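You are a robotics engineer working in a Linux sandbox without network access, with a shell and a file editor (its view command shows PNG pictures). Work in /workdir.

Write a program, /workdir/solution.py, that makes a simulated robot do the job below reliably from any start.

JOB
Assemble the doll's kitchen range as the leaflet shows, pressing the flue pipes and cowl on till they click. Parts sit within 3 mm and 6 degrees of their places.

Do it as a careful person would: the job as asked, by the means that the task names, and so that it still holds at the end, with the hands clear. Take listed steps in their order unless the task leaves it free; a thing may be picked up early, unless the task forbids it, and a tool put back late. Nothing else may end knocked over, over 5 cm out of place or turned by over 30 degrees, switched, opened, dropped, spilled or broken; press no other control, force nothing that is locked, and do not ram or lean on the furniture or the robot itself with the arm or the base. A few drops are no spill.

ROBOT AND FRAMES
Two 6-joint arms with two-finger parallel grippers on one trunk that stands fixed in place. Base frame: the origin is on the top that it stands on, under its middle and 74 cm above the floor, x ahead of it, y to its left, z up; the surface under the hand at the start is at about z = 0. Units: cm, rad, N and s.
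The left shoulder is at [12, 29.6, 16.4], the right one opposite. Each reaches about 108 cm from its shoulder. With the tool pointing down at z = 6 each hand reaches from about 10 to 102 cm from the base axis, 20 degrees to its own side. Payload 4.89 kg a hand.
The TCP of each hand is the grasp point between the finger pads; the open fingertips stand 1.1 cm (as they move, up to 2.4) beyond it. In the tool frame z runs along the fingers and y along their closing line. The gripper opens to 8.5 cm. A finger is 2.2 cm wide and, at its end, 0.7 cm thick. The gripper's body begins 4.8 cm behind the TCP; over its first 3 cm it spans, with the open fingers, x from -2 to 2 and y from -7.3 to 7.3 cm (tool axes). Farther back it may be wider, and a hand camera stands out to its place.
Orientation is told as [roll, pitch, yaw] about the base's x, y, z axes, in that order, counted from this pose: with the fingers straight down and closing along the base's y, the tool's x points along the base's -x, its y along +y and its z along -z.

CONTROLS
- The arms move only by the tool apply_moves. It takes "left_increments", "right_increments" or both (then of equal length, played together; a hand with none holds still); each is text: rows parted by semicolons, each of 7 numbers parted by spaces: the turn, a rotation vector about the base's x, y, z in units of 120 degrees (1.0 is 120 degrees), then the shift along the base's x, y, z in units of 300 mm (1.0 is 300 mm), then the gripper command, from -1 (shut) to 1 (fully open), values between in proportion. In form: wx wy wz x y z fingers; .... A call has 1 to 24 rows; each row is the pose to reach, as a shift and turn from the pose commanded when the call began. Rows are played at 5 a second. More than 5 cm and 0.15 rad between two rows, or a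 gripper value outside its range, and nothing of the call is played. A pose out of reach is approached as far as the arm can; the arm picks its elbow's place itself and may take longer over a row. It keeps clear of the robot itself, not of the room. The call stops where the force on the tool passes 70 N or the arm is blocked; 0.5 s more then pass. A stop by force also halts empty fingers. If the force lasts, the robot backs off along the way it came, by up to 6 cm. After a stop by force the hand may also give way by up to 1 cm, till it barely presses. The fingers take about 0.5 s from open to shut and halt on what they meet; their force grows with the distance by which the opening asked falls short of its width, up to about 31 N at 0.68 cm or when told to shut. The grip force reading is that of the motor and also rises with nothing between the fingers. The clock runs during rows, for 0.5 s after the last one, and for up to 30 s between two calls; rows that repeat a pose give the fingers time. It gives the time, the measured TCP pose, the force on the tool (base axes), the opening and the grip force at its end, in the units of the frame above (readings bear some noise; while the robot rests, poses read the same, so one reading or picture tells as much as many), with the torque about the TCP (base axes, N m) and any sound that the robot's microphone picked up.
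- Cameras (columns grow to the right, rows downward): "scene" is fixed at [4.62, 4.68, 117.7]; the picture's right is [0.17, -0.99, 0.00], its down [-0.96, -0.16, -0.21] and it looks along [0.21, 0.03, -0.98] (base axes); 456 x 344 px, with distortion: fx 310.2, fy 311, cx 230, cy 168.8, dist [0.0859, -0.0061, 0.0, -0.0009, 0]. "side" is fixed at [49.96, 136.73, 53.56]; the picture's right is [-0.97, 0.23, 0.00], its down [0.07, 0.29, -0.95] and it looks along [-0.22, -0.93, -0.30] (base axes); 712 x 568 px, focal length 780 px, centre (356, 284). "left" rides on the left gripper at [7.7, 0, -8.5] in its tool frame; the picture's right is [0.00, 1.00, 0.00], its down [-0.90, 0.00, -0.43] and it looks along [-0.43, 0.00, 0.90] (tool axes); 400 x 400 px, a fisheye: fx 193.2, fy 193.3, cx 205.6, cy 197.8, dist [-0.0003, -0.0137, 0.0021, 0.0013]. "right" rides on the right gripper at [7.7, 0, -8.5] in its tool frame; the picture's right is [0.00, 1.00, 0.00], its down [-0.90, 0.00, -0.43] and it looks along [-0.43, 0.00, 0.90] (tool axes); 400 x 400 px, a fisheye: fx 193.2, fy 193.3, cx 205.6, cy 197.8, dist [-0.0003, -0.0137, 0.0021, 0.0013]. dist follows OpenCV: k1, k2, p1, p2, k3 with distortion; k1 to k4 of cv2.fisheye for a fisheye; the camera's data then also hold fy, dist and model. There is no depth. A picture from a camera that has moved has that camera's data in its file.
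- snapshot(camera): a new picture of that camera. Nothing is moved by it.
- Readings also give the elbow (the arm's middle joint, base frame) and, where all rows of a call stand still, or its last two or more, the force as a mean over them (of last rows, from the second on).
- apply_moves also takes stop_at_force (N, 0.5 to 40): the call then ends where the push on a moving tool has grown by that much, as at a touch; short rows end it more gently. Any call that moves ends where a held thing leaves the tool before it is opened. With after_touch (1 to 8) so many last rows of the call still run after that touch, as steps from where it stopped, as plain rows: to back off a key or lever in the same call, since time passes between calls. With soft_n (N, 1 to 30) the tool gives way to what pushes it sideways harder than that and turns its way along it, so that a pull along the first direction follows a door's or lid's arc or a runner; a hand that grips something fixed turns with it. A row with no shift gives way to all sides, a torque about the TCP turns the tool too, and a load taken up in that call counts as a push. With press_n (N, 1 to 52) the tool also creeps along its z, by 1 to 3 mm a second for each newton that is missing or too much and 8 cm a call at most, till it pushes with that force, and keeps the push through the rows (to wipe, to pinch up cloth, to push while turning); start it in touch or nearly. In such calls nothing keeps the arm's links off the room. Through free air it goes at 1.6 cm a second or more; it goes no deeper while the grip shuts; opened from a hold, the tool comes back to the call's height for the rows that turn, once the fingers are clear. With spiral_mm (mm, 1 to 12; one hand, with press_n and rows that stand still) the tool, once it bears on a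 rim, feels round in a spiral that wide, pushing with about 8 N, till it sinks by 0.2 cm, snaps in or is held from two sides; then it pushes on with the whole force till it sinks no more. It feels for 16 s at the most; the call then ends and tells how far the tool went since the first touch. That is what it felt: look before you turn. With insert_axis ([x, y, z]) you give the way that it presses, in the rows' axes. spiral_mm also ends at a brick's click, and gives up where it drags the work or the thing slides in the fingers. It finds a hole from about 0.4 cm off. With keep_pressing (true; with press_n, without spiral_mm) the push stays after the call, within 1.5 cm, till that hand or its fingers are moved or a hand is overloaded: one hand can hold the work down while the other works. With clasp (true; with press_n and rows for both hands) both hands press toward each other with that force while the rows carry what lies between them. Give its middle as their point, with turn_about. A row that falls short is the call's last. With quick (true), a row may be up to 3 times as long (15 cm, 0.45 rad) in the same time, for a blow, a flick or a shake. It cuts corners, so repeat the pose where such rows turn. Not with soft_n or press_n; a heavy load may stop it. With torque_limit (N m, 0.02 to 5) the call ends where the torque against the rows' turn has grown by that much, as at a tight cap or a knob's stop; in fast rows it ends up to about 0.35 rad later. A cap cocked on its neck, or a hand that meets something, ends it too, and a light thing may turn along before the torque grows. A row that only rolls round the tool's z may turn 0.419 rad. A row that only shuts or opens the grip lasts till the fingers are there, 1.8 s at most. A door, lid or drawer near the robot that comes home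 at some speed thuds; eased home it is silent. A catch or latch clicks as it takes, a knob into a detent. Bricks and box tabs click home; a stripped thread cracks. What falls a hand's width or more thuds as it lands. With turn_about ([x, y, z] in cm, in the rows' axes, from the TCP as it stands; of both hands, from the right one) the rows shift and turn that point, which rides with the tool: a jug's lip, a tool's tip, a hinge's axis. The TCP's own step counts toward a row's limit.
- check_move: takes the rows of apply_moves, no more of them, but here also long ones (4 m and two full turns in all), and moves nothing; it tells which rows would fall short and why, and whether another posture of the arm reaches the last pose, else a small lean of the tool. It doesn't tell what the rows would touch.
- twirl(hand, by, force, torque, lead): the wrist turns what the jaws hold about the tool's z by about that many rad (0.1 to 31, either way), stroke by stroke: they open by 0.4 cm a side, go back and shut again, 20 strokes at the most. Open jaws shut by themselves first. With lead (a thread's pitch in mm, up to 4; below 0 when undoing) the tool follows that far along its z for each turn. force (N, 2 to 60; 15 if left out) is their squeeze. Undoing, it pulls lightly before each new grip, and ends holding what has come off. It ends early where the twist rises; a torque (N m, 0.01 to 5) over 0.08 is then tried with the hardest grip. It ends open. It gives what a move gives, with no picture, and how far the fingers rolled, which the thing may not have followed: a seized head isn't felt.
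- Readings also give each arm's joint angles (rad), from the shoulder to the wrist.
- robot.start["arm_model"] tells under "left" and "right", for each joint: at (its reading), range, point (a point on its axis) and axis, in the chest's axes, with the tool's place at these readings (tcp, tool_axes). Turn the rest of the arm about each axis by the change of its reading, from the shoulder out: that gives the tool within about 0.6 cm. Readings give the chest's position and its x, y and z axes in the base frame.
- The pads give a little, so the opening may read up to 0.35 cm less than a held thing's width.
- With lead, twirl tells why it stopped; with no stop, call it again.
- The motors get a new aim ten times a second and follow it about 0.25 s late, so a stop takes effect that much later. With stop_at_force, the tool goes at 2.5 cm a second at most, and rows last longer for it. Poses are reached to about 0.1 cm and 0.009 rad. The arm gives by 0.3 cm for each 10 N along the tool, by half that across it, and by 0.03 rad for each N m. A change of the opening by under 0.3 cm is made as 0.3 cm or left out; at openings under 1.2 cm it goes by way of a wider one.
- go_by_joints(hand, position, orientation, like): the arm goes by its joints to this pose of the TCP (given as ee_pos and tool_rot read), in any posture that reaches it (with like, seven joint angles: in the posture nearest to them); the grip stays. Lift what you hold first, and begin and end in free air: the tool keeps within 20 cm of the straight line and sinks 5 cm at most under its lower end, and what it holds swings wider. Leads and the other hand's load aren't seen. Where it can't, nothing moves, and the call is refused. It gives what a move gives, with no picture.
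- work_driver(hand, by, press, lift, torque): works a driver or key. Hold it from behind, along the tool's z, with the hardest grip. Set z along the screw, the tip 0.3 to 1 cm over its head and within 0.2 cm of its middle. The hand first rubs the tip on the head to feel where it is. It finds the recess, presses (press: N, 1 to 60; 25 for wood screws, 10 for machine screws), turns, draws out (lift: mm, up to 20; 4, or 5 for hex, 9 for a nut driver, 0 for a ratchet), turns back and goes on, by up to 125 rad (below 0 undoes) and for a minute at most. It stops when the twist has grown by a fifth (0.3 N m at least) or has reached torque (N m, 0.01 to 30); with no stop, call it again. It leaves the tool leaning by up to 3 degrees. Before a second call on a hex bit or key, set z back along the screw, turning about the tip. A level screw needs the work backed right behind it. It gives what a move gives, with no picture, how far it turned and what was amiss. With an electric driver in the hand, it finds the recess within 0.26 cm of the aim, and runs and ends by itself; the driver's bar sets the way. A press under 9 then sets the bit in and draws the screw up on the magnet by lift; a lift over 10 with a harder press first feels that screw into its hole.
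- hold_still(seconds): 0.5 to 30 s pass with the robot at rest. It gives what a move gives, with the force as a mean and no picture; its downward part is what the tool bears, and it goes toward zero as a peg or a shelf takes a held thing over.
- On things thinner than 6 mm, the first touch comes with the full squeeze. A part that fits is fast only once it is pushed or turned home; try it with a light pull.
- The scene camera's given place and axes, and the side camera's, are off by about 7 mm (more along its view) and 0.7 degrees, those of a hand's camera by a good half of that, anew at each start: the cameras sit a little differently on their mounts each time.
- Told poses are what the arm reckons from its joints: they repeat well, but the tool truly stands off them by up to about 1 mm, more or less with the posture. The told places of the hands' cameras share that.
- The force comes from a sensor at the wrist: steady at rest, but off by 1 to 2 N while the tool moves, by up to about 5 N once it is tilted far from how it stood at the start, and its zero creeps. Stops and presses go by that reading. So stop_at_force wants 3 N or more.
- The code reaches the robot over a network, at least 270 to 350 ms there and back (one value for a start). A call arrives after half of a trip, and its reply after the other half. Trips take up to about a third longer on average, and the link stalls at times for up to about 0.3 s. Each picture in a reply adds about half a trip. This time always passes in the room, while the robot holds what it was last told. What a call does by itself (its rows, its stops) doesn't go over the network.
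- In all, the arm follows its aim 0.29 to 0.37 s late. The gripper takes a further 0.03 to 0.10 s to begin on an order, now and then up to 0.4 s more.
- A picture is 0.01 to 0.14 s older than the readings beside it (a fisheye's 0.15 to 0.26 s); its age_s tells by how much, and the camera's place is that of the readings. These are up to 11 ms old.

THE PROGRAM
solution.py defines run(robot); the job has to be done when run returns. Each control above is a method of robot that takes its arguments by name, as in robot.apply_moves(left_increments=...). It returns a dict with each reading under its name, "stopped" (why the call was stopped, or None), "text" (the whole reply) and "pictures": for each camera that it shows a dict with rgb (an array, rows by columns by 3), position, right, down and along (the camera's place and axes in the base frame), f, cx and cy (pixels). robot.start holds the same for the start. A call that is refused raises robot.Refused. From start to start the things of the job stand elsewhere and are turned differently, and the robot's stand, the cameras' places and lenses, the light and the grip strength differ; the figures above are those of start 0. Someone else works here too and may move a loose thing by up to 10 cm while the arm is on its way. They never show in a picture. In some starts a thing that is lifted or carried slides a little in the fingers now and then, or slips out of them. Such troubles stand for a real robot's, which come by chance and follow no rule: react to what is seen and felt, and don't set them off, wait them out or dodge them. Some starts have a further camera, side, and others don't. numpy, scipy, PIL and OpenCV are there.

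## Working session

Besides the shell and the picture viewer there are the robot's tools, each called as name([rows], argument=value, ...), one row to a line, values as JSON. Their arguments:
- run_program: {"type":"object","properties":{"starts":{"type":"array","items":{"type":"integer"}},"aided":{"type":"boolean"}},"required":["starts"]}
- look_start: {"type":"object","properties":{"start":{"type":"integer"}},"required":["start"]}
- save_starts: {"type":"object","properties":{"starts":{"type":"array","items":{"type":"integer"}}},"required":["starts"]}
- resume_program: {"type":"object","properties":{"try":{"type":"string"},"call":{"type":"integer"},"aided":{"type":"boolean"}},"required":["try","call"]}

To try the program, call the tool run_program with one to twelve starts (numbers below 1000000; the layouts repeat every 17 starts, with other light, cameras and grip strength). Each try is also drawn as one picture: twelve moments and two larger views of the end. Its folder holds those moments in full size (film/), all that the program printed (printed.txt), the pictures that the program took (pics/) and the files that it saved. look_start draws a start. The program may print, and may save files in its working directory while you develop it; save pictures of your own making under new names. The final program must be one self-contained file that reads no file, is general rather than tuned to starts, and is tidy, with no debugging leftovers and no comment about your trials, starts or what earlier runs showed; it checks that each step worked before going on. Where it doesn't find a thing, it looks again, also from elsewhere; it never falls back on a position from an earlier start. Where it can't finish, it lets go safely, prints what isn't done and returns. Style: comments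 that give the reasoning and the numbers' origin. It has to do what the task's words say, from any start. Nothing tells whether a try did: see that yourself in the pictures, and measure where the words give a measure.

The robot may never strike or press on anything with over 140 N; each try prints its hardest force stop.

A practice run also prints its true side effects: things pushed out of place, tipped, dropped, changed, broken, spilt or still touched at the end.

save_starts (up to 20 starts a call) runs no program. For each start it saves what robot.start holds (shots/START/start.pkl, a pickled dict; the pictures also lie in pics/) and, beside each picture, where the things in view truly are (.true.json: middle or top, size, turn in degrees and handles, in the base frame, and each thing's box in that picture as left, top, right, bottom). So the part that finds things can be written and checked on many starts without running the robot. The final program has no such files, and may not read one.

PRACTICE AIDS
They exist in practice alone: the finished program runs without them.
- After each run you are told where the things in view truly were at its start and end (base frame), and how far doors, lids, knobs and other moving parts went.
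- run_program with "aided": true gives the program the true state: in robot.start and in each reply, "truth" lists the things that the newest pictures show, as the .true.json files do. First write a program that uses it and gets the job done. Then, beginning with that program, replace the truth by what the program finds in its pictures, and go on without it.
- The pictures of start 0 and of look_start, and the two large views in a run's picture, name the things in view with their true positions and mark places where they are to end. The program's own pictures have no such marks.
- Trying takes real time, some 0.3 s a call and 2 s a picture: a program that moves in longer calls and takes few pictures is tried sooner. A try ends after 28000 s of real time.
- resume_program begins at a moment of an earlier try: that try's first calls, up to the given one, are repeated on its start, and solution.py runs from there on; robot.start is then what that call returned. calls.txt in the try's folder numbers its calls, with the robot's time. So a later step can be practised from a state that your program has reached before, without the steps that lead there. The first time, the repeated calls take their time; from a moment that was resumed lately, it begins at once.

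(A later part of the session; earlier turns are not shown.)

```bash
cd /workdir; cat src/55_world.py src/60_sight.py
```

```text
# --------------------------------------------------------------------------
# What is known of where things are.
# --------------------------------------------------------------------------

@lru_cache(maxsize=None)
def rests(part):
    """The ways in which a part can lie on a flat top, as rotations, upright first.
    It lies steadily where no tilt of 12 degrees would lower its middle."""
    shape = part.shape
    cloud = np.random.default_rng(0).uniform(shape.low, shape.high, (20000, 3))
    hull = ConvexHull(shape.skin - cloud[shape.distance(cloud) < 0].mean(axis=0))
    tilted = np.array([about(Z, a) @ about(Y, 12) @ -Z for a in range(0, 360, 3)])
    found = []
    for *down, depth in sorted(hull.equations, key=lambda face: (face[2] > -0.999, -face[3])):
        if any(np.dot(down, t[:3, :3] @ rest[2]) < -0.9 for rest in found for t in part.turns):
            continue
        if part.order == ROUND:
            down = (np.hypot(*down[:2]), 0, down[2])
        rest = swing(down, -Z)
        if (tilted @ rest @ hull.points[hull.vertices].T).max(axis=1).min() > -depth - 0.003:
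            found.append(rest)
    return found


def headings(part, rest):
    """A rest turned about the vertical, in steps that move the part's rim by about a centimetre."""
    span = 360 / part.order if abs(rest[2, 2]) > 0.99 else 360
    return [about(Z, a) @ rest for a in np.linspace(0, span, int(span * part.shape.radius / 55) + 1, endpoint=False)]


class World:
    def __init__(self):
        self.range = None  # the range's pose; it is fixed on the board, but the board can slide
        self.loose = {}  # the parts that lie about, with their poses
        self.fitted = {}  # the parts in the range, with their poses in it

    def fixed(self):
        room = [(shape, np.eye(4)) for shape in (TABLE, ROOM, MAST, *FEET)]
        if self.range is None:
            return room
        return (room + [(shape, self.range) for shape in (BOARD, RANGE, LEAFLET, *FIXTURES)]
                + [(part.shape, self.range @ at) for part, at in self.fitted.items()])

    def things(self, *but):
        """Everything but the given shapes."""
        things = self.fixed() + [(part.shape, at) for part, at in self.loose.items()]
        return [thing for thing in things if thing[0] not in but]

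    def slot_poses(self, part, holder):
        """The poses in which a door can stand in a holder: upright, or on the side that is far from its knob."""
        panel = part.shape.solids[0]
        for roll, flip in itertools.product((0, -90), (0, 180)) if "door" in part.name else ():
            rotation = about(Z, flip) @ about(X, roll)
            _, length, height = np.abs(rotation @ panel.half)
            if 2 * length < HOLDERS[holder]:
                yield self.range @ pose([*holder.centre[:2], height], rotation) @ inverse(panel.at)

    def holder_of(self, part, at):
        """The holder in which a part stands at a pose, if any."""
        foot = apply(inverse(self.range) @ at, part.shape.solids[0].at[:3, 3])
        return next((holder for holder in HOLDERS if "door" in part.name and abs(at[2, 0]) < 0.2
                     and np.all(np.abs(foot - holder.centre)[:2] < (0.5, 2))), None)

    def ground(self, points):
        """Height of the table, board or plinth under each point."""
        heights = np.zeros(len(points))
        for box in (BOARD.solids[0], RANGE.solids[0]) if self.range is not None else ():
            at = self.range @ box.at
            heights[np.all(np.abs(apply(inverse(at), points)[:, :2]) < box.half[:2], axis=1)] = at[2, 3] + box.half[2]
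        return heights

    def laid(self, shape, rotation, point):
        """The pose of a shape that is let down at a point until it touches."""
        at = pose(point - rotation @ shape.centre, rotation)
        skin = apply(at, shape.skin)
        return shifted(at, Z * (self.ground(skin) - skin[:, 2]).max())

    def tilts(self, shape, point, step):
        """A part that lies across the edge of the board or plinth may lean away from it."""
        ring = np.array([about(Z, a) @ X for a in range(0, 360, 10)])
        heights = self.ground(point + shape.radius * ring)
        if np.ptp(heights) < 0.5:
            return [np.eye(3)]
        return [about(cross(heights @ ring, Z), a) for a in range(0, 52, step)]

    def leanings(self, shape, rotation, point):
        """The tilts at which it lies lowest there, as poses."""
        poses = [self.laid(shape, tilt @ rotation, point) for tilt in self.tilts(shape, point, 2)]
        heights = np.array([apply(at, shape.centre)[2] for at in poses])
        return [poses[i] for i in np.flatnonzero(heights == ndimage.minimum_filter1d(heights, 9))]


# --------------------------------------------------------------------------
# Measuring: a shape's edges are drawn into the pictures, and its pose is
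# moved until they lie on the edges that are seen there.
# --------------------------------------------------------------------------

def first_hits(things, eye, rays):
    """Depth and paint of the nearest thing along each unit ray."""
    depths, paints = np.full(len(rays), np.inf), np.full(len(rays), "", dtype="U8")
    for shape, at in things:
        ahead = apply(at, shape.centre) - eye
        near = np.flatnonzero(ahead @ ahead - np.maximum(rays @ ahead, 0) ** 2 < shape.radius ** 2)
        if len(near):
            depth, member = shape.cast(apply(inverse(at), eye), rays[near] @ at[:3, :3])
            nearer = depth < depths[near]
            depths[near[nearer]], paints[near[nearer]] = depth[nearer], shape.paints[member[nearer]]
    return depths, paints


class Picture:
    """A new picture of a hand's camera, with the robot as it stood."""

    def __init__(self, arm):
        data = arm.robot.snapshot(camera=arm.name)["pictures"][arm.name]
        self.arm, self.tool = arm, arm.tool
        self.hand = hand_shape(round(arm.width, 1))
        self.robot = np.vstack([arm.balls(arm.tool, WIDE)[:32], arm.other.balls(arm.other.tool, WIDE), POLE[3:]])
        self.focal, self.centre = np.array([data["f"], data["fy"]]), np.array([data["cx"], data["cy"]])
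        self.lens = [*np.array(data["dist"])[::-1], 1.0]
        self.image = cv2.GaussianBlur(data["rgb"].astype(np.float32), (0, 0), 0.6)
        self.grain = 1 + 3 * np.median(np.linalg.norm(np.diff(self.image[60:220, 80:320], axis=0), axis=2))
        self.paints = None  # worked out when parts are sought in it

    @property
    def camera(self):
        return self.tool @ self.arm.mount

    @property
    def eye(self):
        return self.camera[:3, 3]

    def pixels(self, points):
        local = apply(inverse(self.camera), points)
        radius = np.maximum(np.hypot(local[..., 0], local[..., 1]), 1e-9)
        off_axis = np.arctan2(radius, local[..., 2])
        scale = off_axis * np.polyval(self.lens, off_axis ** 2) / radius
        return local[..., :2] * scale[..., None] * self.focal + self.centre

    def rays(self, pixels):
        flat = (pixels - self.centre) / self.focal
        off_axis = radius = np.maximum(np.linalg.norm(flat, axis=1), 1e-9)
        for _ in range(3):
            off_axis = radius / np.polyval(self.lens, off_axis ** 2)
        return np.column_stack([flat * (np.sin(off_axis) / radius)[:, None], np.cos(off_axis)]) @ self.camera[:3, :3].T

    def in_field(self, pixels):
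        """Within the lens's circle, and above the rows that the hand's body fills."""
        return (np.linalg.norm(pixels - self.centre, axis=-1) < 200) & np.all((pixels > 4) & (pixels < [395, 330]), axis=-1)

    def behind_arms(self, rays, depths):
        ahead = self.robot[:, :3] - self.eye
        along = rays @ ahead.T
        return np.any((along > 0) & (along < depths[:, None])
                      & ((ahead ** 2).sum(axis=1) - along ** 2 < self.robot[:, 3] ** 2), axis=1)

    def shows(self, point, things):
        rays, depths = unit([point - self.eye]), np.array([np.linalg.norm(point - self.eye)])
        return (self.in_field(self.pixels(point)) and not self.behind_arms(rays, depths)[0]
                and first_hits([*things, (self.hand, self.tool)], self.eye, rays)[0][0] > depths[0] - 1)

    def outline(self, shape, at, things):
        """The edge points that should be seen: where they are, the step of one pixel
        across each edge, and how plain it is: 0 a crease, 1 a change of paint, 2 the silhouette."""
        points, tangents = shape.edges(apply(inverse(at), self.eye))
        kept = np.abs(shape.distance(points)) < 0.02
        points, tangents = apply(at, points[kept]), tangents[kept] @ at[:3, :3].T
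        depths = np.linalg.norm(points - self.eye, axis=1)
        rays = (points - self.eye) / depths[:, None]
        across = np.cross(rays, tangents)
        kept = (self.in_field(self.pixels(points)) & (np.linalg.norm(across, axis=1) > 0.25)
                & (first_hits([(shape, at)], self.eye, rays)[0] > depths - 0.03) & ~self.behind_arms(rays, depths))
        points, depths = points[kept], depths[kept]
        steps = unit(across[kept]) * (depths / self.focal[0])[:, None]
        # Within 2.5 pixels of something in front, that thing's edge would be taken for this one.
        kept, sides = np.ones(len(points), bool), []
        for sign in (-1, 1):
            kept &= first_hits(things, self.eye, unit(points + 2.5 * sign * steps - self.eye))[0] > depths - 0.25
            kept &= first_hits([(self.hand, self.tool)], self.eye, unit(points + 3 * sign * steps - self.eye))[0] > 50
            eye, rays = apply(inverse(at), self.eye), unit(points + 0.6 * sign * steps - self.eye) @ at[:3, :3]
            depth, member = shape.cast(eye, rays)
            paint, depth = np.where(np.isfinite(depth), shape.paints[member], ""), np.minimum(depth, 100)
            sides.append((paint, depth, shape.normals(eye + rays * depth[:, None], member)))
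        (paint_a, depth_a, normal_a), (paint_b, depth_b, normal_b) = sides
        plain = (paint_a != paint_b) * (1 + ((paint_a == "") | (paint_b == "")))
        creased = (paint_a != "") & (((normal_a * normal_b).sum(axis=1) < 0.8) | (np.abs(depth_a - depth_b) > 0.5))
        kept &= (plain > 0) | creased
        return points[kept], steps[kept], plain[kept]

    def edges_beside(self, points, steps, reach):
        """For each point, how many steps off the likeliest edge lies, and how sure that edge is (0 to 1)."""
        pixels = self.pixels(points)
        across = self.pixels(points + steps) - pixels
        offsets = np.arange(-reach - 1, reach + 1.01, 0.5)
        line = pixels[:, None] + offsets[:, None] * across[:, None]
        profile = sum(cv2.remap(self.image, (line + aside * across[:, None, ::-1] * [1, -1]).astype(np.float32),
                                None, cv2.INTER_CUBIC) for aside in (-1.2, 0, 1.2)) / 3
        slope = np.linalg.norm(profile[:, 2:] - profile[:, :-2], axis=2)
        before, here, after = slope[:, :-2], slope[:, 1:-1], slope[:, 2:]
        merit = (here >= np.maximum(before, after)) * here ** 0.7 * np.exp(-0.5 * (offsets[2:-2] / (0.6 * reach)) ** 2)
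        best = np.arange(len(points)), merit.argmax(axis=1)
        before, here, after = before[best], here[best], after[best]
        peak = 0.25 * np.clip((before - after) / np.minimum(before - 2 * here + after, -1e-6), -1, 1)
        return offsets[2:-2][best[1]] + peak, (merit[best] > 0) * here ** 2 / (here ** 2 + self.grain ** 2)


def leeway(shifts, degrees, axes=np.eye(3), pivot=(0, 0, 0)):
    """What is known of a pose beforehand, as weights: it is so many cm and degrees
    off along these axes, and turns about a pivot that is given from its middle."""
    spreads = np.concatenate([np.ones(3) * shifts, np.ones(3) * np.radians(degrees)])
    frame = np.block([[axes, 0 * axes], [np.cross(pivot, axes.T).T, axes]])
    return frame @ np.diag(spreads ** -2.0) @ frame.T


# Told poses are off by up to 1 mm with the posture, so no one picture counts for more than this.
POSTURE = np.linalg.inv(leeway(0.03, 0.15))


def fit(shape, guess, known, pictures, things, reaches=(4, 3, 2, 2), calibrate=None):
    """The pose that matches the pictures' edges, and the share of its outline that is found
    there. With an arm to calibrate, the place of that arm's camera is fitted along with it."""
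    at, found, prior = guess, [], np.zeros((12, 12))
    prior[:6, :6], prior[6:, 6:] = known, leeway(0.4, 0.6) if calibrate else leeway(1e-4, 1e-4)
    for reach in reaches:
        centre, found, views = apply(at, shape.centre), [], []
        for picture in pictures:
            points, steps, plain = picture.outline(shape, at, things)
            if np.count_nonzero(plain) < 5:
                continue
            misses, sure = picture.edges_beside(points, steps, reach)
            found.append((sure * np.exp(-0.5 * misses ** 2))[plain > 0])
            normals, axes = steps / (steps ** 2).sum(axis=1)[:, None], picture.tool[:3, :3]
            lever = np.cross(axes.T, centre - picture.eye).T
            # Faint edges count once the plain ones are close.
            views.append((np.hstack([normals, np.cross(points - centre, normals)]), misses,
                          sure * (plain >= min(2, reach - 3)),
                          np.hstack([np.eye(6), -np.block([[axes, lever], [0 * axes, axes]])])))
        back = np.concatenate([twist(at, guess, shape.centre),
                               twist(calibrate.mount, MOUNT, np.zeros(3)) if calibrate else np.zeros(6)])
        change = np.zeros(12)
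        for width in (2 * reach, reach, 0.6 * reach - 0.5, 0.6 * reach - 0.5):
            weights, pull = prior.copy(), prior @ back
            for slopes, misses, sure, chain in views:
                # Edges are good to 0.3 pixels, and about three neighbours share their error.
                trust = sure / (3 * 0.3 ** 2) / (1 + ((misses - slopes @ chain @ change) / width) ** 2) ** 2
                own = slopes.T @ (slopes * trust[:, None])
                softened = chain.T @ np.linalg.inv(np.eye(6) + own @ POSTURE)
                weights += softened @ own @ chain
                pull += softened @ slopes.T @ (trust * misses)
            change = np.linalg.solve(weights, pull)
        at = twisted(at, change[:6], shape.centre)
        if calibrate:
            calibrate.mount = twisted(calibrate.mount, change[6:], np.zeros(3))
    return at, float(np.concatenate(found).mean()) if found else 0.0
```

```bash
cd /workdir; cat src/65_find.py src/70_plan.py
```

```text
# --------------------------------------------------------------------------
# Finding: each pixel is likened to the kit's paints, and drawings of a part,
# in every way that it can lie, are matched to the patches of its paint.
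# --------------------------------------------------------------------------

# Mean and spread of each paint's tone, beside that of the table in the same
# light: the logarithms of brightness, of red over blue and of green over both.
TONES = {"table": ((0, 0, 0), (0.07, 0.02, 0.01)), "board": ((-0.23, 0.2, 0.04), (0.08, 0.02, 0.01)),
         "black": ((-1, -0.08, -0.02), (0.27, 0.07, 0.02)), "coal": ((-1.25, 0.15, -0.07), (0.27, 0.18, 0.04)),
         "silver": ((-0.2, -0.07, -0.01), (0.4, 0.06, 0.02)), "loaf": ((-0.46, 0.85, 0.08), (0.12, 0.1, 0.03)),
         "cream": ((0.02, 0.09, 0.03), (0.15, 0.04, 0.015)), "brass": ((-0.75, 1, 0.28), (0.35, 0.33, 0.1)),
         "copper": ((-0.7, 0.85, -0.05), (0.55, 0.35, 0.05)), "blue": ((-0.66, -0.64, 0), (0.25, 0.17, 0.03)),
         "lining": ((-1, 1.1, -0.08), (0.7, 0.45, 0.07)),
         "green": ((-1.3, -0.12, 0.3), (0.5, 0.1, 0.1)), "slate": ((-0.7, -0.03, -0.02), (0.25, 0.1, 0.03))}
PAINTS = list(TONES)[2:]
ANY, SEEN = len(PAINTS), len(PAINTS) + 1  # two more layers of a picture's paints
SEARCHED = ((-6, 54), (-58, 58))  # the table between the robot's bases, the leaflet and its edges


def tone_of(colours):
    return np.log(colours + 8) @ np.float32([[1 / 3, 1, -0.5], [1 / 3, 0, 1], [1 / 3, -1, -0.5]])


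def local_median(tone, counted, window):
    """The other pixels are set to the lowest and the highest value in turn, which doesn't sway it."""
    scale, level = np.float32([80, 200, 400]), np.median(tone[counted], axis=0)
    others = (np.cumsum(~counted).reshape(400, 400, 1) % 2) * 255
    coded = np.clip(np.where(counted[..., None], (tone - level) * scale + 128.5, others), 0, 255)
    return (cv2.medianBlur(np.uint8(coded), window) - np.float32(128)) / scale + level


def tones(picture, world):
    """The picture's tones with the light taken out, and masks of where bare table and board would be seen."""
    pixels = np.stack(np.meshgrid(*[np.arange(0.5, 400, 2)] * 2), axis=-1).reshape(-1, 2)
    rays = picture.rays(pixels)
    depths, paints = first_hits([*world.fixed(), (picture.hand, picture.tool)], picture.eye, rays)
    seen = (picture.in_field(pixels) & ~picture.behind_arms(rays, depths) & np.isin(paints, ("table", "board")))
    masks = [cv2.resize(mask.reshape(200, 200).astype(np.uint8), (400, 400), interpolation=cv2.INTER_NEAREST)
             for mask in (seen, (paints == "table") & (world.range is not None))]
    seen, on_table = cv2.erode(masks[0], np.ones((5, 5))) > 0, masks[1] > 0
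    tone = tone_of(picture.image)
    light = tone - np.where(on_table[..., None], 0, np.float32(TONES["board"][0]))
    rough = local_median(light, seen, 201)
    if world.range is not None:
        # Then over 10 cm, with dark pixels counted a quarter: the hob would fill most of that.
        counted = seen & ((light - rough)[..., 0] > -0.4) | seen & (np.arange(400) % 4 == 0)
        rough = local_median(light, counted, int(5 * picture.focal[0] / (picture.eye[2] + 2)) * 2 + 1)
    near = [cv2.dilate(mask.astype(np.uint8), np.ones((5, 5))) > 0 for mask in (on_table, ~on_table)]
    return tone - rough, seen, near


def paint_layers(picture, world):
    """For each pixel how like each paint it is, how unlike the ground, and whether it is seen."""
    if picture.paints is None:
        tone, seen, near = tones(picture, world)

        def density(mean, spread):
            return (1 + (((tone - np.float32(mean)) / np.float32(spread)) ** 2).sum(axis=-1) / 6) ** -4.5 / np.prod(spread)

        ground = 0
        for mask, (mean, spread) in zip(near, TONES.values()):
            shadow = density(np.add(mean, (-0.3, 0, 0)), np.multiply(spread, (2, 1.5, 1.5)))
            ground = ground + mask * (3 * density(mean, spread) + 0.5 * shadow)
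        each = np.dstack([density(*TONES[paint]) for paint in PAINTS])
        best = each.max(axis=-1, keepdims=True)
        painted = best / (best + ground[..., None])
        layers = np.dstack([painted * np.sqrt(each / best), painted, np.ones((400, 400))])
        picture.paints = np.uint8(255 * layers * seen[..., None])
    return picture.paints


def layers_at(picture, world, points):
    column, row = np.moveaxis(np.clip(picture.pixels(points).round().astype(int), 0, 399), -1, 0)
    return paint_layers(picture, world)[row, column].astype(np.float32) / 255


class Patch:
    """The paints about a point of a picture, on a grid that suits a shape's size."""

    def __init__(self, picture, world, shape, middle, slide):
        self.shape, self.eye, self.slide = shape, picture.eye, slide
        cells = np.stack(np.meshgrid(*[np.arange(-18 - slide, 19 + slide)] * 2), axis=-1)
        self.grid = middle + (shape.radius + 0.4) / 17 * cells @ swing(Z, middle - self.eye)[:, :2].T
        self.layers = layers_at(picture, world, self.grid)
        self.rays = unit(self.grid[slide:slide + 37, slide:slide + 37].reshape(-1, 3) - self.eye)

    def match(self, at):
        """Slides a drawing of the shape over the patch. Gives the best share of pixels that agree,
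        among those in the drawing and the painted ones just outside it, and where that is."""
        paints = first_hits([(self.shape, at)], self.eye, self.rays)[1].reshape(37, 37)

        def overlap(layer, mask):
            return cv2.matchTemplate(np.ascontiguousarray(self.layers[..., layer]), np.float32(mask), cv2.TM_CCORR)

        inside = paints != ""
        filled = ndimage.binary_fill_holes(inside)
        ring = ndimage.binary_dilation(filled, iterations=3) & ~filled
        agree = sum(overlap(PAINTS.index(paint), paints == paint) for paint in np.unique(paints[inside]))
        share = agree / (0.7 * overlap(SEEN, inside) + 0.3 * inside.sum() + overlap(ANY, ring) + 1)
        row, column = np.unravel_index(share.argmax(), share.shape)
        return share.max(), self.grid[row + 18, column + 18]


def sighted(world, shape, rotation, eye, point):
    """The pose of a shape that lies on the line of sight through a point."""
    for _ in range(2):
        at = world.laid(shape, rotation, point)
        point = eye + (point - eye) * (apply(at, shape.centre)[2] - eye[2]) / (point[2] - eye[2])
    return world.laid(shape, rotation, point)


def showing(pictures, point, things):
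    """The pictures that show a point, the nearest first."""
    pictures = [p for p in pictures if np.linalg.norm(p.eye - point) < 42 and p.shows(point, things)]
    return sorted(pictures, key=lambda p: np.linalg.norm(p.eye - point))


def paint_map(pictures, world):
    """The paints as from above, at 0.4 cm a cell; near pictures count most."""
    grid = np.stack(np.meshgrid(*(np.arange(*span, 0.4) for span in SEARCHED), [1.6], indexing="ij"), axis=-1)[:, :, 0]
    total = sum(layers_at(p, world, grid) * (30 / np.linalg.norm(grid - p.eye, axis=-1, keepdims=True)) ** 10
                for p in pictures)
    return grid, total / (total[..., SEEN:] + 0.02)


def spots(shape, grid, layers):
    """Where there are patches of a shape's main paint that have about its size."""
    paint = layers[..., PAINTS.index(shape.paints[0])]
    heat = ndimage.gaussian_filter(paint, shape.radius) - 0.7 * ndimage.gaussian_filter(paint, 2.5 * shape.radius)
    peaks = (heat == ndimage.maximum_filter(heat, 7)) & (heat > 0.2 * heat.max()) & (heat > 0.02)
    return grid[peaks][np.argsort(-heat[peaks])[:12]]


def settle(part, guess, pictures, world, reaches=(4, 3, 2, 2)):
    """Fits a loose part. Where that comes near to a way in which it can lie, it does lie so."""
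    things, part = world.things(part.shape), part.plain
    shape = part.shape
    at, found = fit(shape, guess, leeway((0.5, 0.5, 0.15), (6, 6, 15)), pictures, things, reaches)
    lying = []
    for rest in rests(part):
        down = min(((at @ spin)[:3, :3] @ -rest[2] for spin in part.turns), key=lambda d: d[2])
        if down[2] < -0.5:
            lying += world.leanings(shape, swing(down, -Z) @ at[:3, :3], apply(at, shape.centre))
    guess = min(lying, key=lambda p: gap(p, at)[1], default=None)
    if guess is None or gap(guess, at)[1] > 35:
        return at, found
    slack = 0.5 if len(world.tilts(shape, apply(at, shape.centre), 30)) == 1 else 2
    snapped = fit(shape, guess, leeway((0.3, 0.3, 0.04), (slack, slack, 8)), pictures, things, (3, 2))
    return snapped if snapped[1] > found - 0.1 else (at, found)


def spun(part, at, pictures):
    """Turns a round part about its axis to where its wires stand out most from what lies beside them."""
    if not part.wires:
        return at
    marks = np.vstack([apply(rod.at, spread(rod.half[2], 0.1)[:, None] * Z) for rod in part.wires])
    spins = [pose(rotation=about(Z, a)) for a in range(0, 360, 2)]
    points, score = np.array([apply(at @ spin, marks) for spin in spins]), np.zeros(len(spins))
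    for picture in pictures:
        away = (points - picture.eye).reshape(-1, 3)
        front = first_hits([(part.plain.shape, at), (picture.hand, picture.tool)], picture.eye, unit(away))[0]
        seen = (front > np.linalg.norm(away, axis=1)).reshape(len(spins), -1)
        tone = tone_of(cv2.remap(picture.image, np.float32(picture.pixels(points)), None, cv2.INTER_LINEAR))
        odd = (tone - ndimage.median_filter(tone, (25, 1, 1), mode="wrap")) / (0.1, 0.1, 0.02)
        score += (np.minimum(np.linalg.norm(odd, axis=2), 4) * seen).sum(axis=1) / np.linalg.norm(away[0]) ** 2
    return at @ spins[ndimage.gaussian_filter1d(score, 1, mode="wrap").argmax()]


def merit(part, at, found, pictures, world):
    """How well a pose explains the pictures' paints and edges, from 0 to 1. Some
    parts look much the same upside down, and few do lie so: that counts for less."""
    shape = part.plain.shape
    paint = np.mean([Patch(p, world, shape, apply(at, shape.centre), 1).match(at)[0] for p in pictures])
    usual = at[2, 2] > 0.6 or "door" in part.name or "pipe" in part.name
    skin = apply(at, shape.skin)
    lies = abs((skin[:, 2] - world.ground(skin)).min()) < 0.3
    return paint * (0.3 + 0.7 * found) * (1 if usual else 0.85) * (1 if lies else 0.75)


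def recognise(part, point, pictures, world):
    """The merit and pose of a part, if it is the thing that lies at about this point."""
    plain, shape, pictures = part.plain, part.plain.shape, showing(pictures, point, world.fixed())[:3]
    if not pictures:
        return 0.0, None
    patch, tries = Patch(pictures[0], world, shape, point, 12), []
    for rest, tilt in itertools.product(rests(plain), world.tilts(shape, point, 14)):
        matches = [(*patch.match(sighted(world, shape, tilt @ rotation, patch.eye, point)), tilt @ rotation)
                   for rotation in headings(plain, rest)]
        shares = np.array([match[0] for match in matches])
        peaks = np.flatnonzero(shares == ndimage.maximum_filter1d(shares, 3, mode="wrap"))
        tries += [(*matches[i], rest is rests(plain)[0]) for i in peaks[np.argsort(-shares[peaks])[:4]]]
    tries.sort(key=lambda t: -t[0])
    results = [(0.0, None)]
    for share, where, rotation, _ in [t for t in tries if t[3]][:2] + [t for t in tries if not t[3]][:4]:
        if share > max(0.2, 0.7 * tries[0][0]):
            at, found = settle(part, sighted(world, shape, rotation, patch.eye, where), pictures, world)
            results.append((merit(part, at, found, pictures, world), at))
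    return max(results, key=lambda r: r[0])


def find_range(pictures, world):
    """The range's rough pose: it is the only green thing on the table, and it faces the robot."""
    grid, layers = paint_map(pictures, world)
    heat = ndimage.gaussian_filter(layers[..., PAINTS.index("green")], 10)
    point = grid.reshape(-1, 3)[heat.argmax()]
    picture = min(pictures, key=lambda p: np.linalg.norm(p.eye - point))
    height = BOARD_TOP + RANGE.centre[2]

    def at_height(p):
        return picture.eye + (p - picture.eye) * (height - picture.eye[2]) / (p[2] - picture.eye[2])

    def standing(p, yaw):
        return pose(at_height(p) - about(Z, yaw) @ RANGE.centre, about(Z, yaw))

    patch = Patch(picture, world, RANGE, at_height(point), 12)
    share, where, yaw = max(((*patch.match(standing(point, yaw)), yaw) for yaw in range(-40, 41, 5)), key=lambda t: t[0])
    for p in pictures:
        p.paints = None  # they were worked out without the board
    return standing(where, yaw) if share > 0.4 else None


def in_holder(part, guess, pictures, world, least_yellow):
    """The merit and pose of a door, if it stands at about this pose or the other way round. Its faces
    then look like the board, so its edges tell, and the yellow of its knob which way it faces."""
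    shape, middle = part.shape, apply(guess, part.shape.solids[0].at[:3, 3])
    views = showing(pictures, middle + Z, world.fixed())[:4]

    def yellowness(at):
        spot, total = apply(at, part.pinches[0].point), 0
        for p in views:
            if shape.paints[shape.cast(apply(inverse(at), p.eye), unit([spot - p.eye]) @ at[:3, :3])[1][0]] == "brass":
                ring = np.array([swing(Z, spot - p.eye) @ about(Z, a) @ X for a in range(0, 360, 45)])
                pixels = np.float32(p.pixels(spot + np.array([0.2 * ring, 0.9 * ring])))
                inner, outer = tone_of(cv2.remap(p.image, pixels, None, cv2.INTER_LINEAR)) @ (0, 1, 3)
                total += np.percentile(inner, 75) - np.median(outer) - 0.25
        return total

    guess = max(guess, turned(guess, about(Z, 180), middle), key=yellowness)
    at, found = fit(shape, guess, leeway((0.1, 0.2, 0.03), (0.5, 1.5, 0.7)), views, world.things(shape), (3, 3, 2, 2))
    return (found, at) if views and yellowness(at) > least_yellow else (0.0, None)


def identify(parts, pictures, world):
    """Enters the parts that the pictures show. Parts of one paint can pass
    for each other, so the places are shared out for the best sum of merits."""
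    grid, layers = paint_map(pictures, world)
    places, claims = [], {}
    for row, part in enumerate(parts):
        results = [recognise(part, point, pictures, world) for point in spots(part.shape, grid, layers)]
        results += [in_holder(part, next(world.slot_poses(part, holder)), pictures, world, 0.2)
                    for holder, slot in HOLDERS.items() if "door" in part.name and 0 < slot - 2 * part.shape.high[1] < 0.5]
        for score, at in results:
            if score > 0.2:
                middle = apply(at, part.shape.centre)
                column = next((i for i, p in enumerate(places) if np.linalg.norm(p - middle) < 1.6), len(places))
                places[column:column + 1] = [middle]
                claims[row, column] = max(claims.get((row, column), (0, None)), (score, at), key=lambda r: r[0])
    merits = np.array([[claims.get((row, column), [0])[0] for column in range(len(places))] for row in range(len(parts))])
    for row, column in sorted(zip(*linear_sum_assignment(-merits ** 2)), key=lambda pair: -merits[pair]):
        others = [(part.shape, at) for part, at in world.loose.items()]
        if merits[row, column] and distances(others, places[column][None], 2)[0] > 0.9:
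            world.loose[parts[row]] = claims[row, column][1]




# --------------------------------------------------------------------------
# Planning: a grasp has to suit both the place where a part lies and the place
# where it goes. Where none does, the part is put down and taken anew.
# --------------------------------------------------------------------------

HOVER = 4.0  # the hand stops so far above a grasp to look
GAPE = 0.6  # the jaws open by so much to let go


class Grasp:
    """The tool's pose in a part's frame."""

    def __init__(self, part, pinch, lean, flip, bite):
        depth, aside, cost = bite
        y, z = flip * pinch.axis, about(pinch.axis, lean) @ (X if pinch.axis[2] else -Z)
        x = cross(y, z)
        self.part, self.pinch, self.cost = part, pinch, pinch.cost + cost
        self.tool = pose(pinch.point + z * (depth - finger_tip(pinch.width)) + x * aside, np.column_stack([x, y, z]))
        self.tips = np.array([(1.1 * s, (pinch.width / 2 + 0.68) * t, finger_tip(pinch.width), 1) for s in (-1, 1) for t in (-1, 1)])

    def hand(self, wider):
        return hand_shape(round(self.pinch.width + wider, 1))

    def opening(self):
        """For letting go; under 1.2 cm the jaws would go by way of a wider one."""
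        return max(self.pinch.width + GAPE, 1.3)

    @cached_property
    def fits(self):
        return (is_clear([(self.part.plain.shape, np.eye(4))], self.hand(0.25), self.tool, 0.04)
                and is_clear([(self.part.shape, np.eye(4))], self.hand(self.pinch.room), self.tool, 0.1))


@lru_cache(maxsize=None)
def grasps(part):
    return [Grasp(part, pinch, lean, flip, bite) for pinch in part.pinches
            for lean, flip, bite in itertools.product(range(0, 360, 15), (1, -1), BITES)]


def way_back(tool):
    """The open hand comes and goes as steeply as its pads let it."""
    return unit(Z - tool[2, 1] * tool[:3, 1])


class Berth:
    """A place where a part is taken or left: a pose on the ground, or else its seat."""

    def __init__(self, part, world, at=None):
        self.part, self.world, self.at = part, world, at
        # What is measured along with the part may come nearer than what is known from other pictures.
        things = world.things(part.shape)
        apart = [other.shape for other in world.loose] + [s for s in FIXTURES if at is None or s is not world.holder_of(part, at)]
        self.fixed, self.loose = ([thing for thing in things if (thing[0] in apart) == loose] for loose in (False, True))
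        self.poses, self.lean, self.is_roomy, self.pose_for = map(
            lru_cache(maxsize=None), (self.poses, self.lean, self.is_roomy, self.pose_for))

    def poses(self, grasp):
        """The part's pose in each of the turns that make no difference to it."""
        at = self.world.range @ self.part.let_go(grasp.pinch) if self.at is None else self.at
        return at @ np.array(self.part.turns)

    def lean(self, grasp):
        """The cost of the tool's lean in each of them, if the wrist and the fingertips are above the ground."""
        tools = self.poses(grasp) @ grasp.tool
        degrees = np.degrees(np.arccos(np.clip(-tools[:, 2, 2], -1, 1)))
        tips = (grasp.tips @ tools.transpose(0, 2, 1))[..., :3].reshape(-1, 3)
        clear = (tips[:, 2] - self.world.ground(tips)).reshape(len(tools), -1).min(axis=1) > 0.08
        return np.where((degrees < 62) & clear, (degrees / 35) ** 2, np.inf)

    def ways(self, grasp, tool):
        """The ways of the open and the shut hand, as offsets from a pose."""
        out, travel = Z, HOVER
        if self.at is None:
            out, travel = self.world.range[:3, :3] @ self.part.out, self.part.travel - grasp.pinch.short + (1.5 if self.part.out[2] else 0.6)
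        return np.outer((0, 0.6, 1.5, HOVER), way_back(tool)), np.outer((0, 0.3, 0.6, 1), travel * out)

    def is_roomy(self, grasp, index):
        at = self.poses(grasp)[index]
        tool = at @ grasp.tool
        wider = grasp.opening() - grasp.pinch.width if self.at is None else grasp.pinch.room
        for way, hand, own in zip(self.ways(grasp, tool), (grasp.hand(wider), grasp.hand(0)), ([(self.part.plain.shape, at)], [])):
            for offset in way:
                there = shifted(tool, offset)
                if not (is_clear(self.fixed, hand, there, 0.08) and is_clear(self.loose, hand, there, 0.3)
                        and is_clear(own, hand, there, 0.08)):
                    return False
        return True

    def pose_for(self, arm, grasp):
        """The turn of the part in which an arm can best use a grasp here, or None."""
        options, now = [], arm.kinematics.solve(arm.aim, -0.1)
        for index in np.flatnonzero(np.isfinite(self.lean(grasp))):
            q = arm.kinematics.solve(self.poses(grasp)[index] @ grasp.tool, 0.15)
            if q is not None:
                options.append((self.lean(grasp)[index] + abs(q[4] - np.pi / 2) + 0.1 * abs(q[5] - now[5]), index))
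        for _, index in sorted(options):
            tool = self.poses(grasp)[index] @ grasp.tool
            ends = [tool] + [shifted(tool, way[-1]) for way in self.ways(grasp, tool)]
            if (grasp.fits and self.is_roomy(grasp, index)
                    and all(can_stand(arm, end, WIDE, self.fixed + self.loose) for end in ends)):
                return self.poses(grasp)[index]
        return None


@dataclass
class Move:
    arm: Arm
    grasp: Grasp
    start: np.ndarray  # the part's poses at both ends, in the range's frame, since the board can slide
    end: np.ndarray
    final: bool
    cost: float


def transfer(a, b, arms, shunned=()):
    """The cheapest move between two berths. The first arm is preferred, as it is out already."""
    options = [(grasp.cost + a.lean(grasp).min() + b.lean(grasp).min() + 0.4 * rank + 1.5 * shunned.count(grasp), arm, grasp)
               for grasp in grasps(a.part) for rank, arm in enumerate(arms)]
    for cost, arm, grasp in sorted(options, key=lambda option: option[0]):
        if np.isfinite(cost) and b.pose_for(arm, grasp) is not None and a.pose_for(arm, grasp) is not None:
            start, end = (inverse(a.world.range) @ berth.pose_for(arm, grasp) for berth in (a, b))
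            return Move(arm, grasp, start, end, b.at is None, cost)
    return None


def free_spots(part, world):
    """The roomiest places on the board behind the range, where both arms reach from all sides."""
    points = apply(world.range, [(x, y, 1) for x in range(9, 19) for y in range(-20, 21)])
    things = [thing for thing in world.things(part.shape) if thing[0] not in (BOARD, TABLE)]
    room = distances(things, points, 12) - 0.08 * np.abs(points[:, 1])
    best = points[room.argmax()]
    return [best, points[np.argmax(room - 20 * (np.linalg.norm(points - best, axis=1) < 8))]]


def plan_move(part, world, arms, shunned=()):
    """The next move of a part on its way to its seat."""
    here, seat = Berth(part, world, world.loose[part]), Berth(part, world)
    move = transfer(here, seat, arms, shunned)
    if move:
        return move
    poses = [at for holder in HOLDERS for at in world.slot_poses(part, holder)
             if is_clear(here.loose, part.shape, at, 0.02)]
    poses += [world.laid(part.shape, about(Z, a) @ rest, spot) for spot in free_spots(part, world) for rest in rests(part.plain)
              for a in range(0, 360 // part.order if abs(rest[2, 2]) > 0.99 else 360, 45)]
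    stops = [Berth(part, world, at) for at in poses]
    goals, routes = [seat], []
    for _ in range(3):  # backwards from the seat, by one more stop each time
        nearer = []
        for stop in stops:
            onward = next(filter(None, (transfer(stop, goal, arms) for goal in goals)), None)
            if onward:
                nearer.append(stop)
                move = transfer(here, stop, arms, shunned)
                if move:
                    routes.append((move.cost + onward.cost, move))
            if len(routes) > 2:
                break
        if routes:
            return min(routes, key=lambda route: route[0])[1]
        stops, goals = [stop for stop in stops if stop not in nearer], nearer
    raise Trouble(f"no grasp was found for the {part.name}")
```

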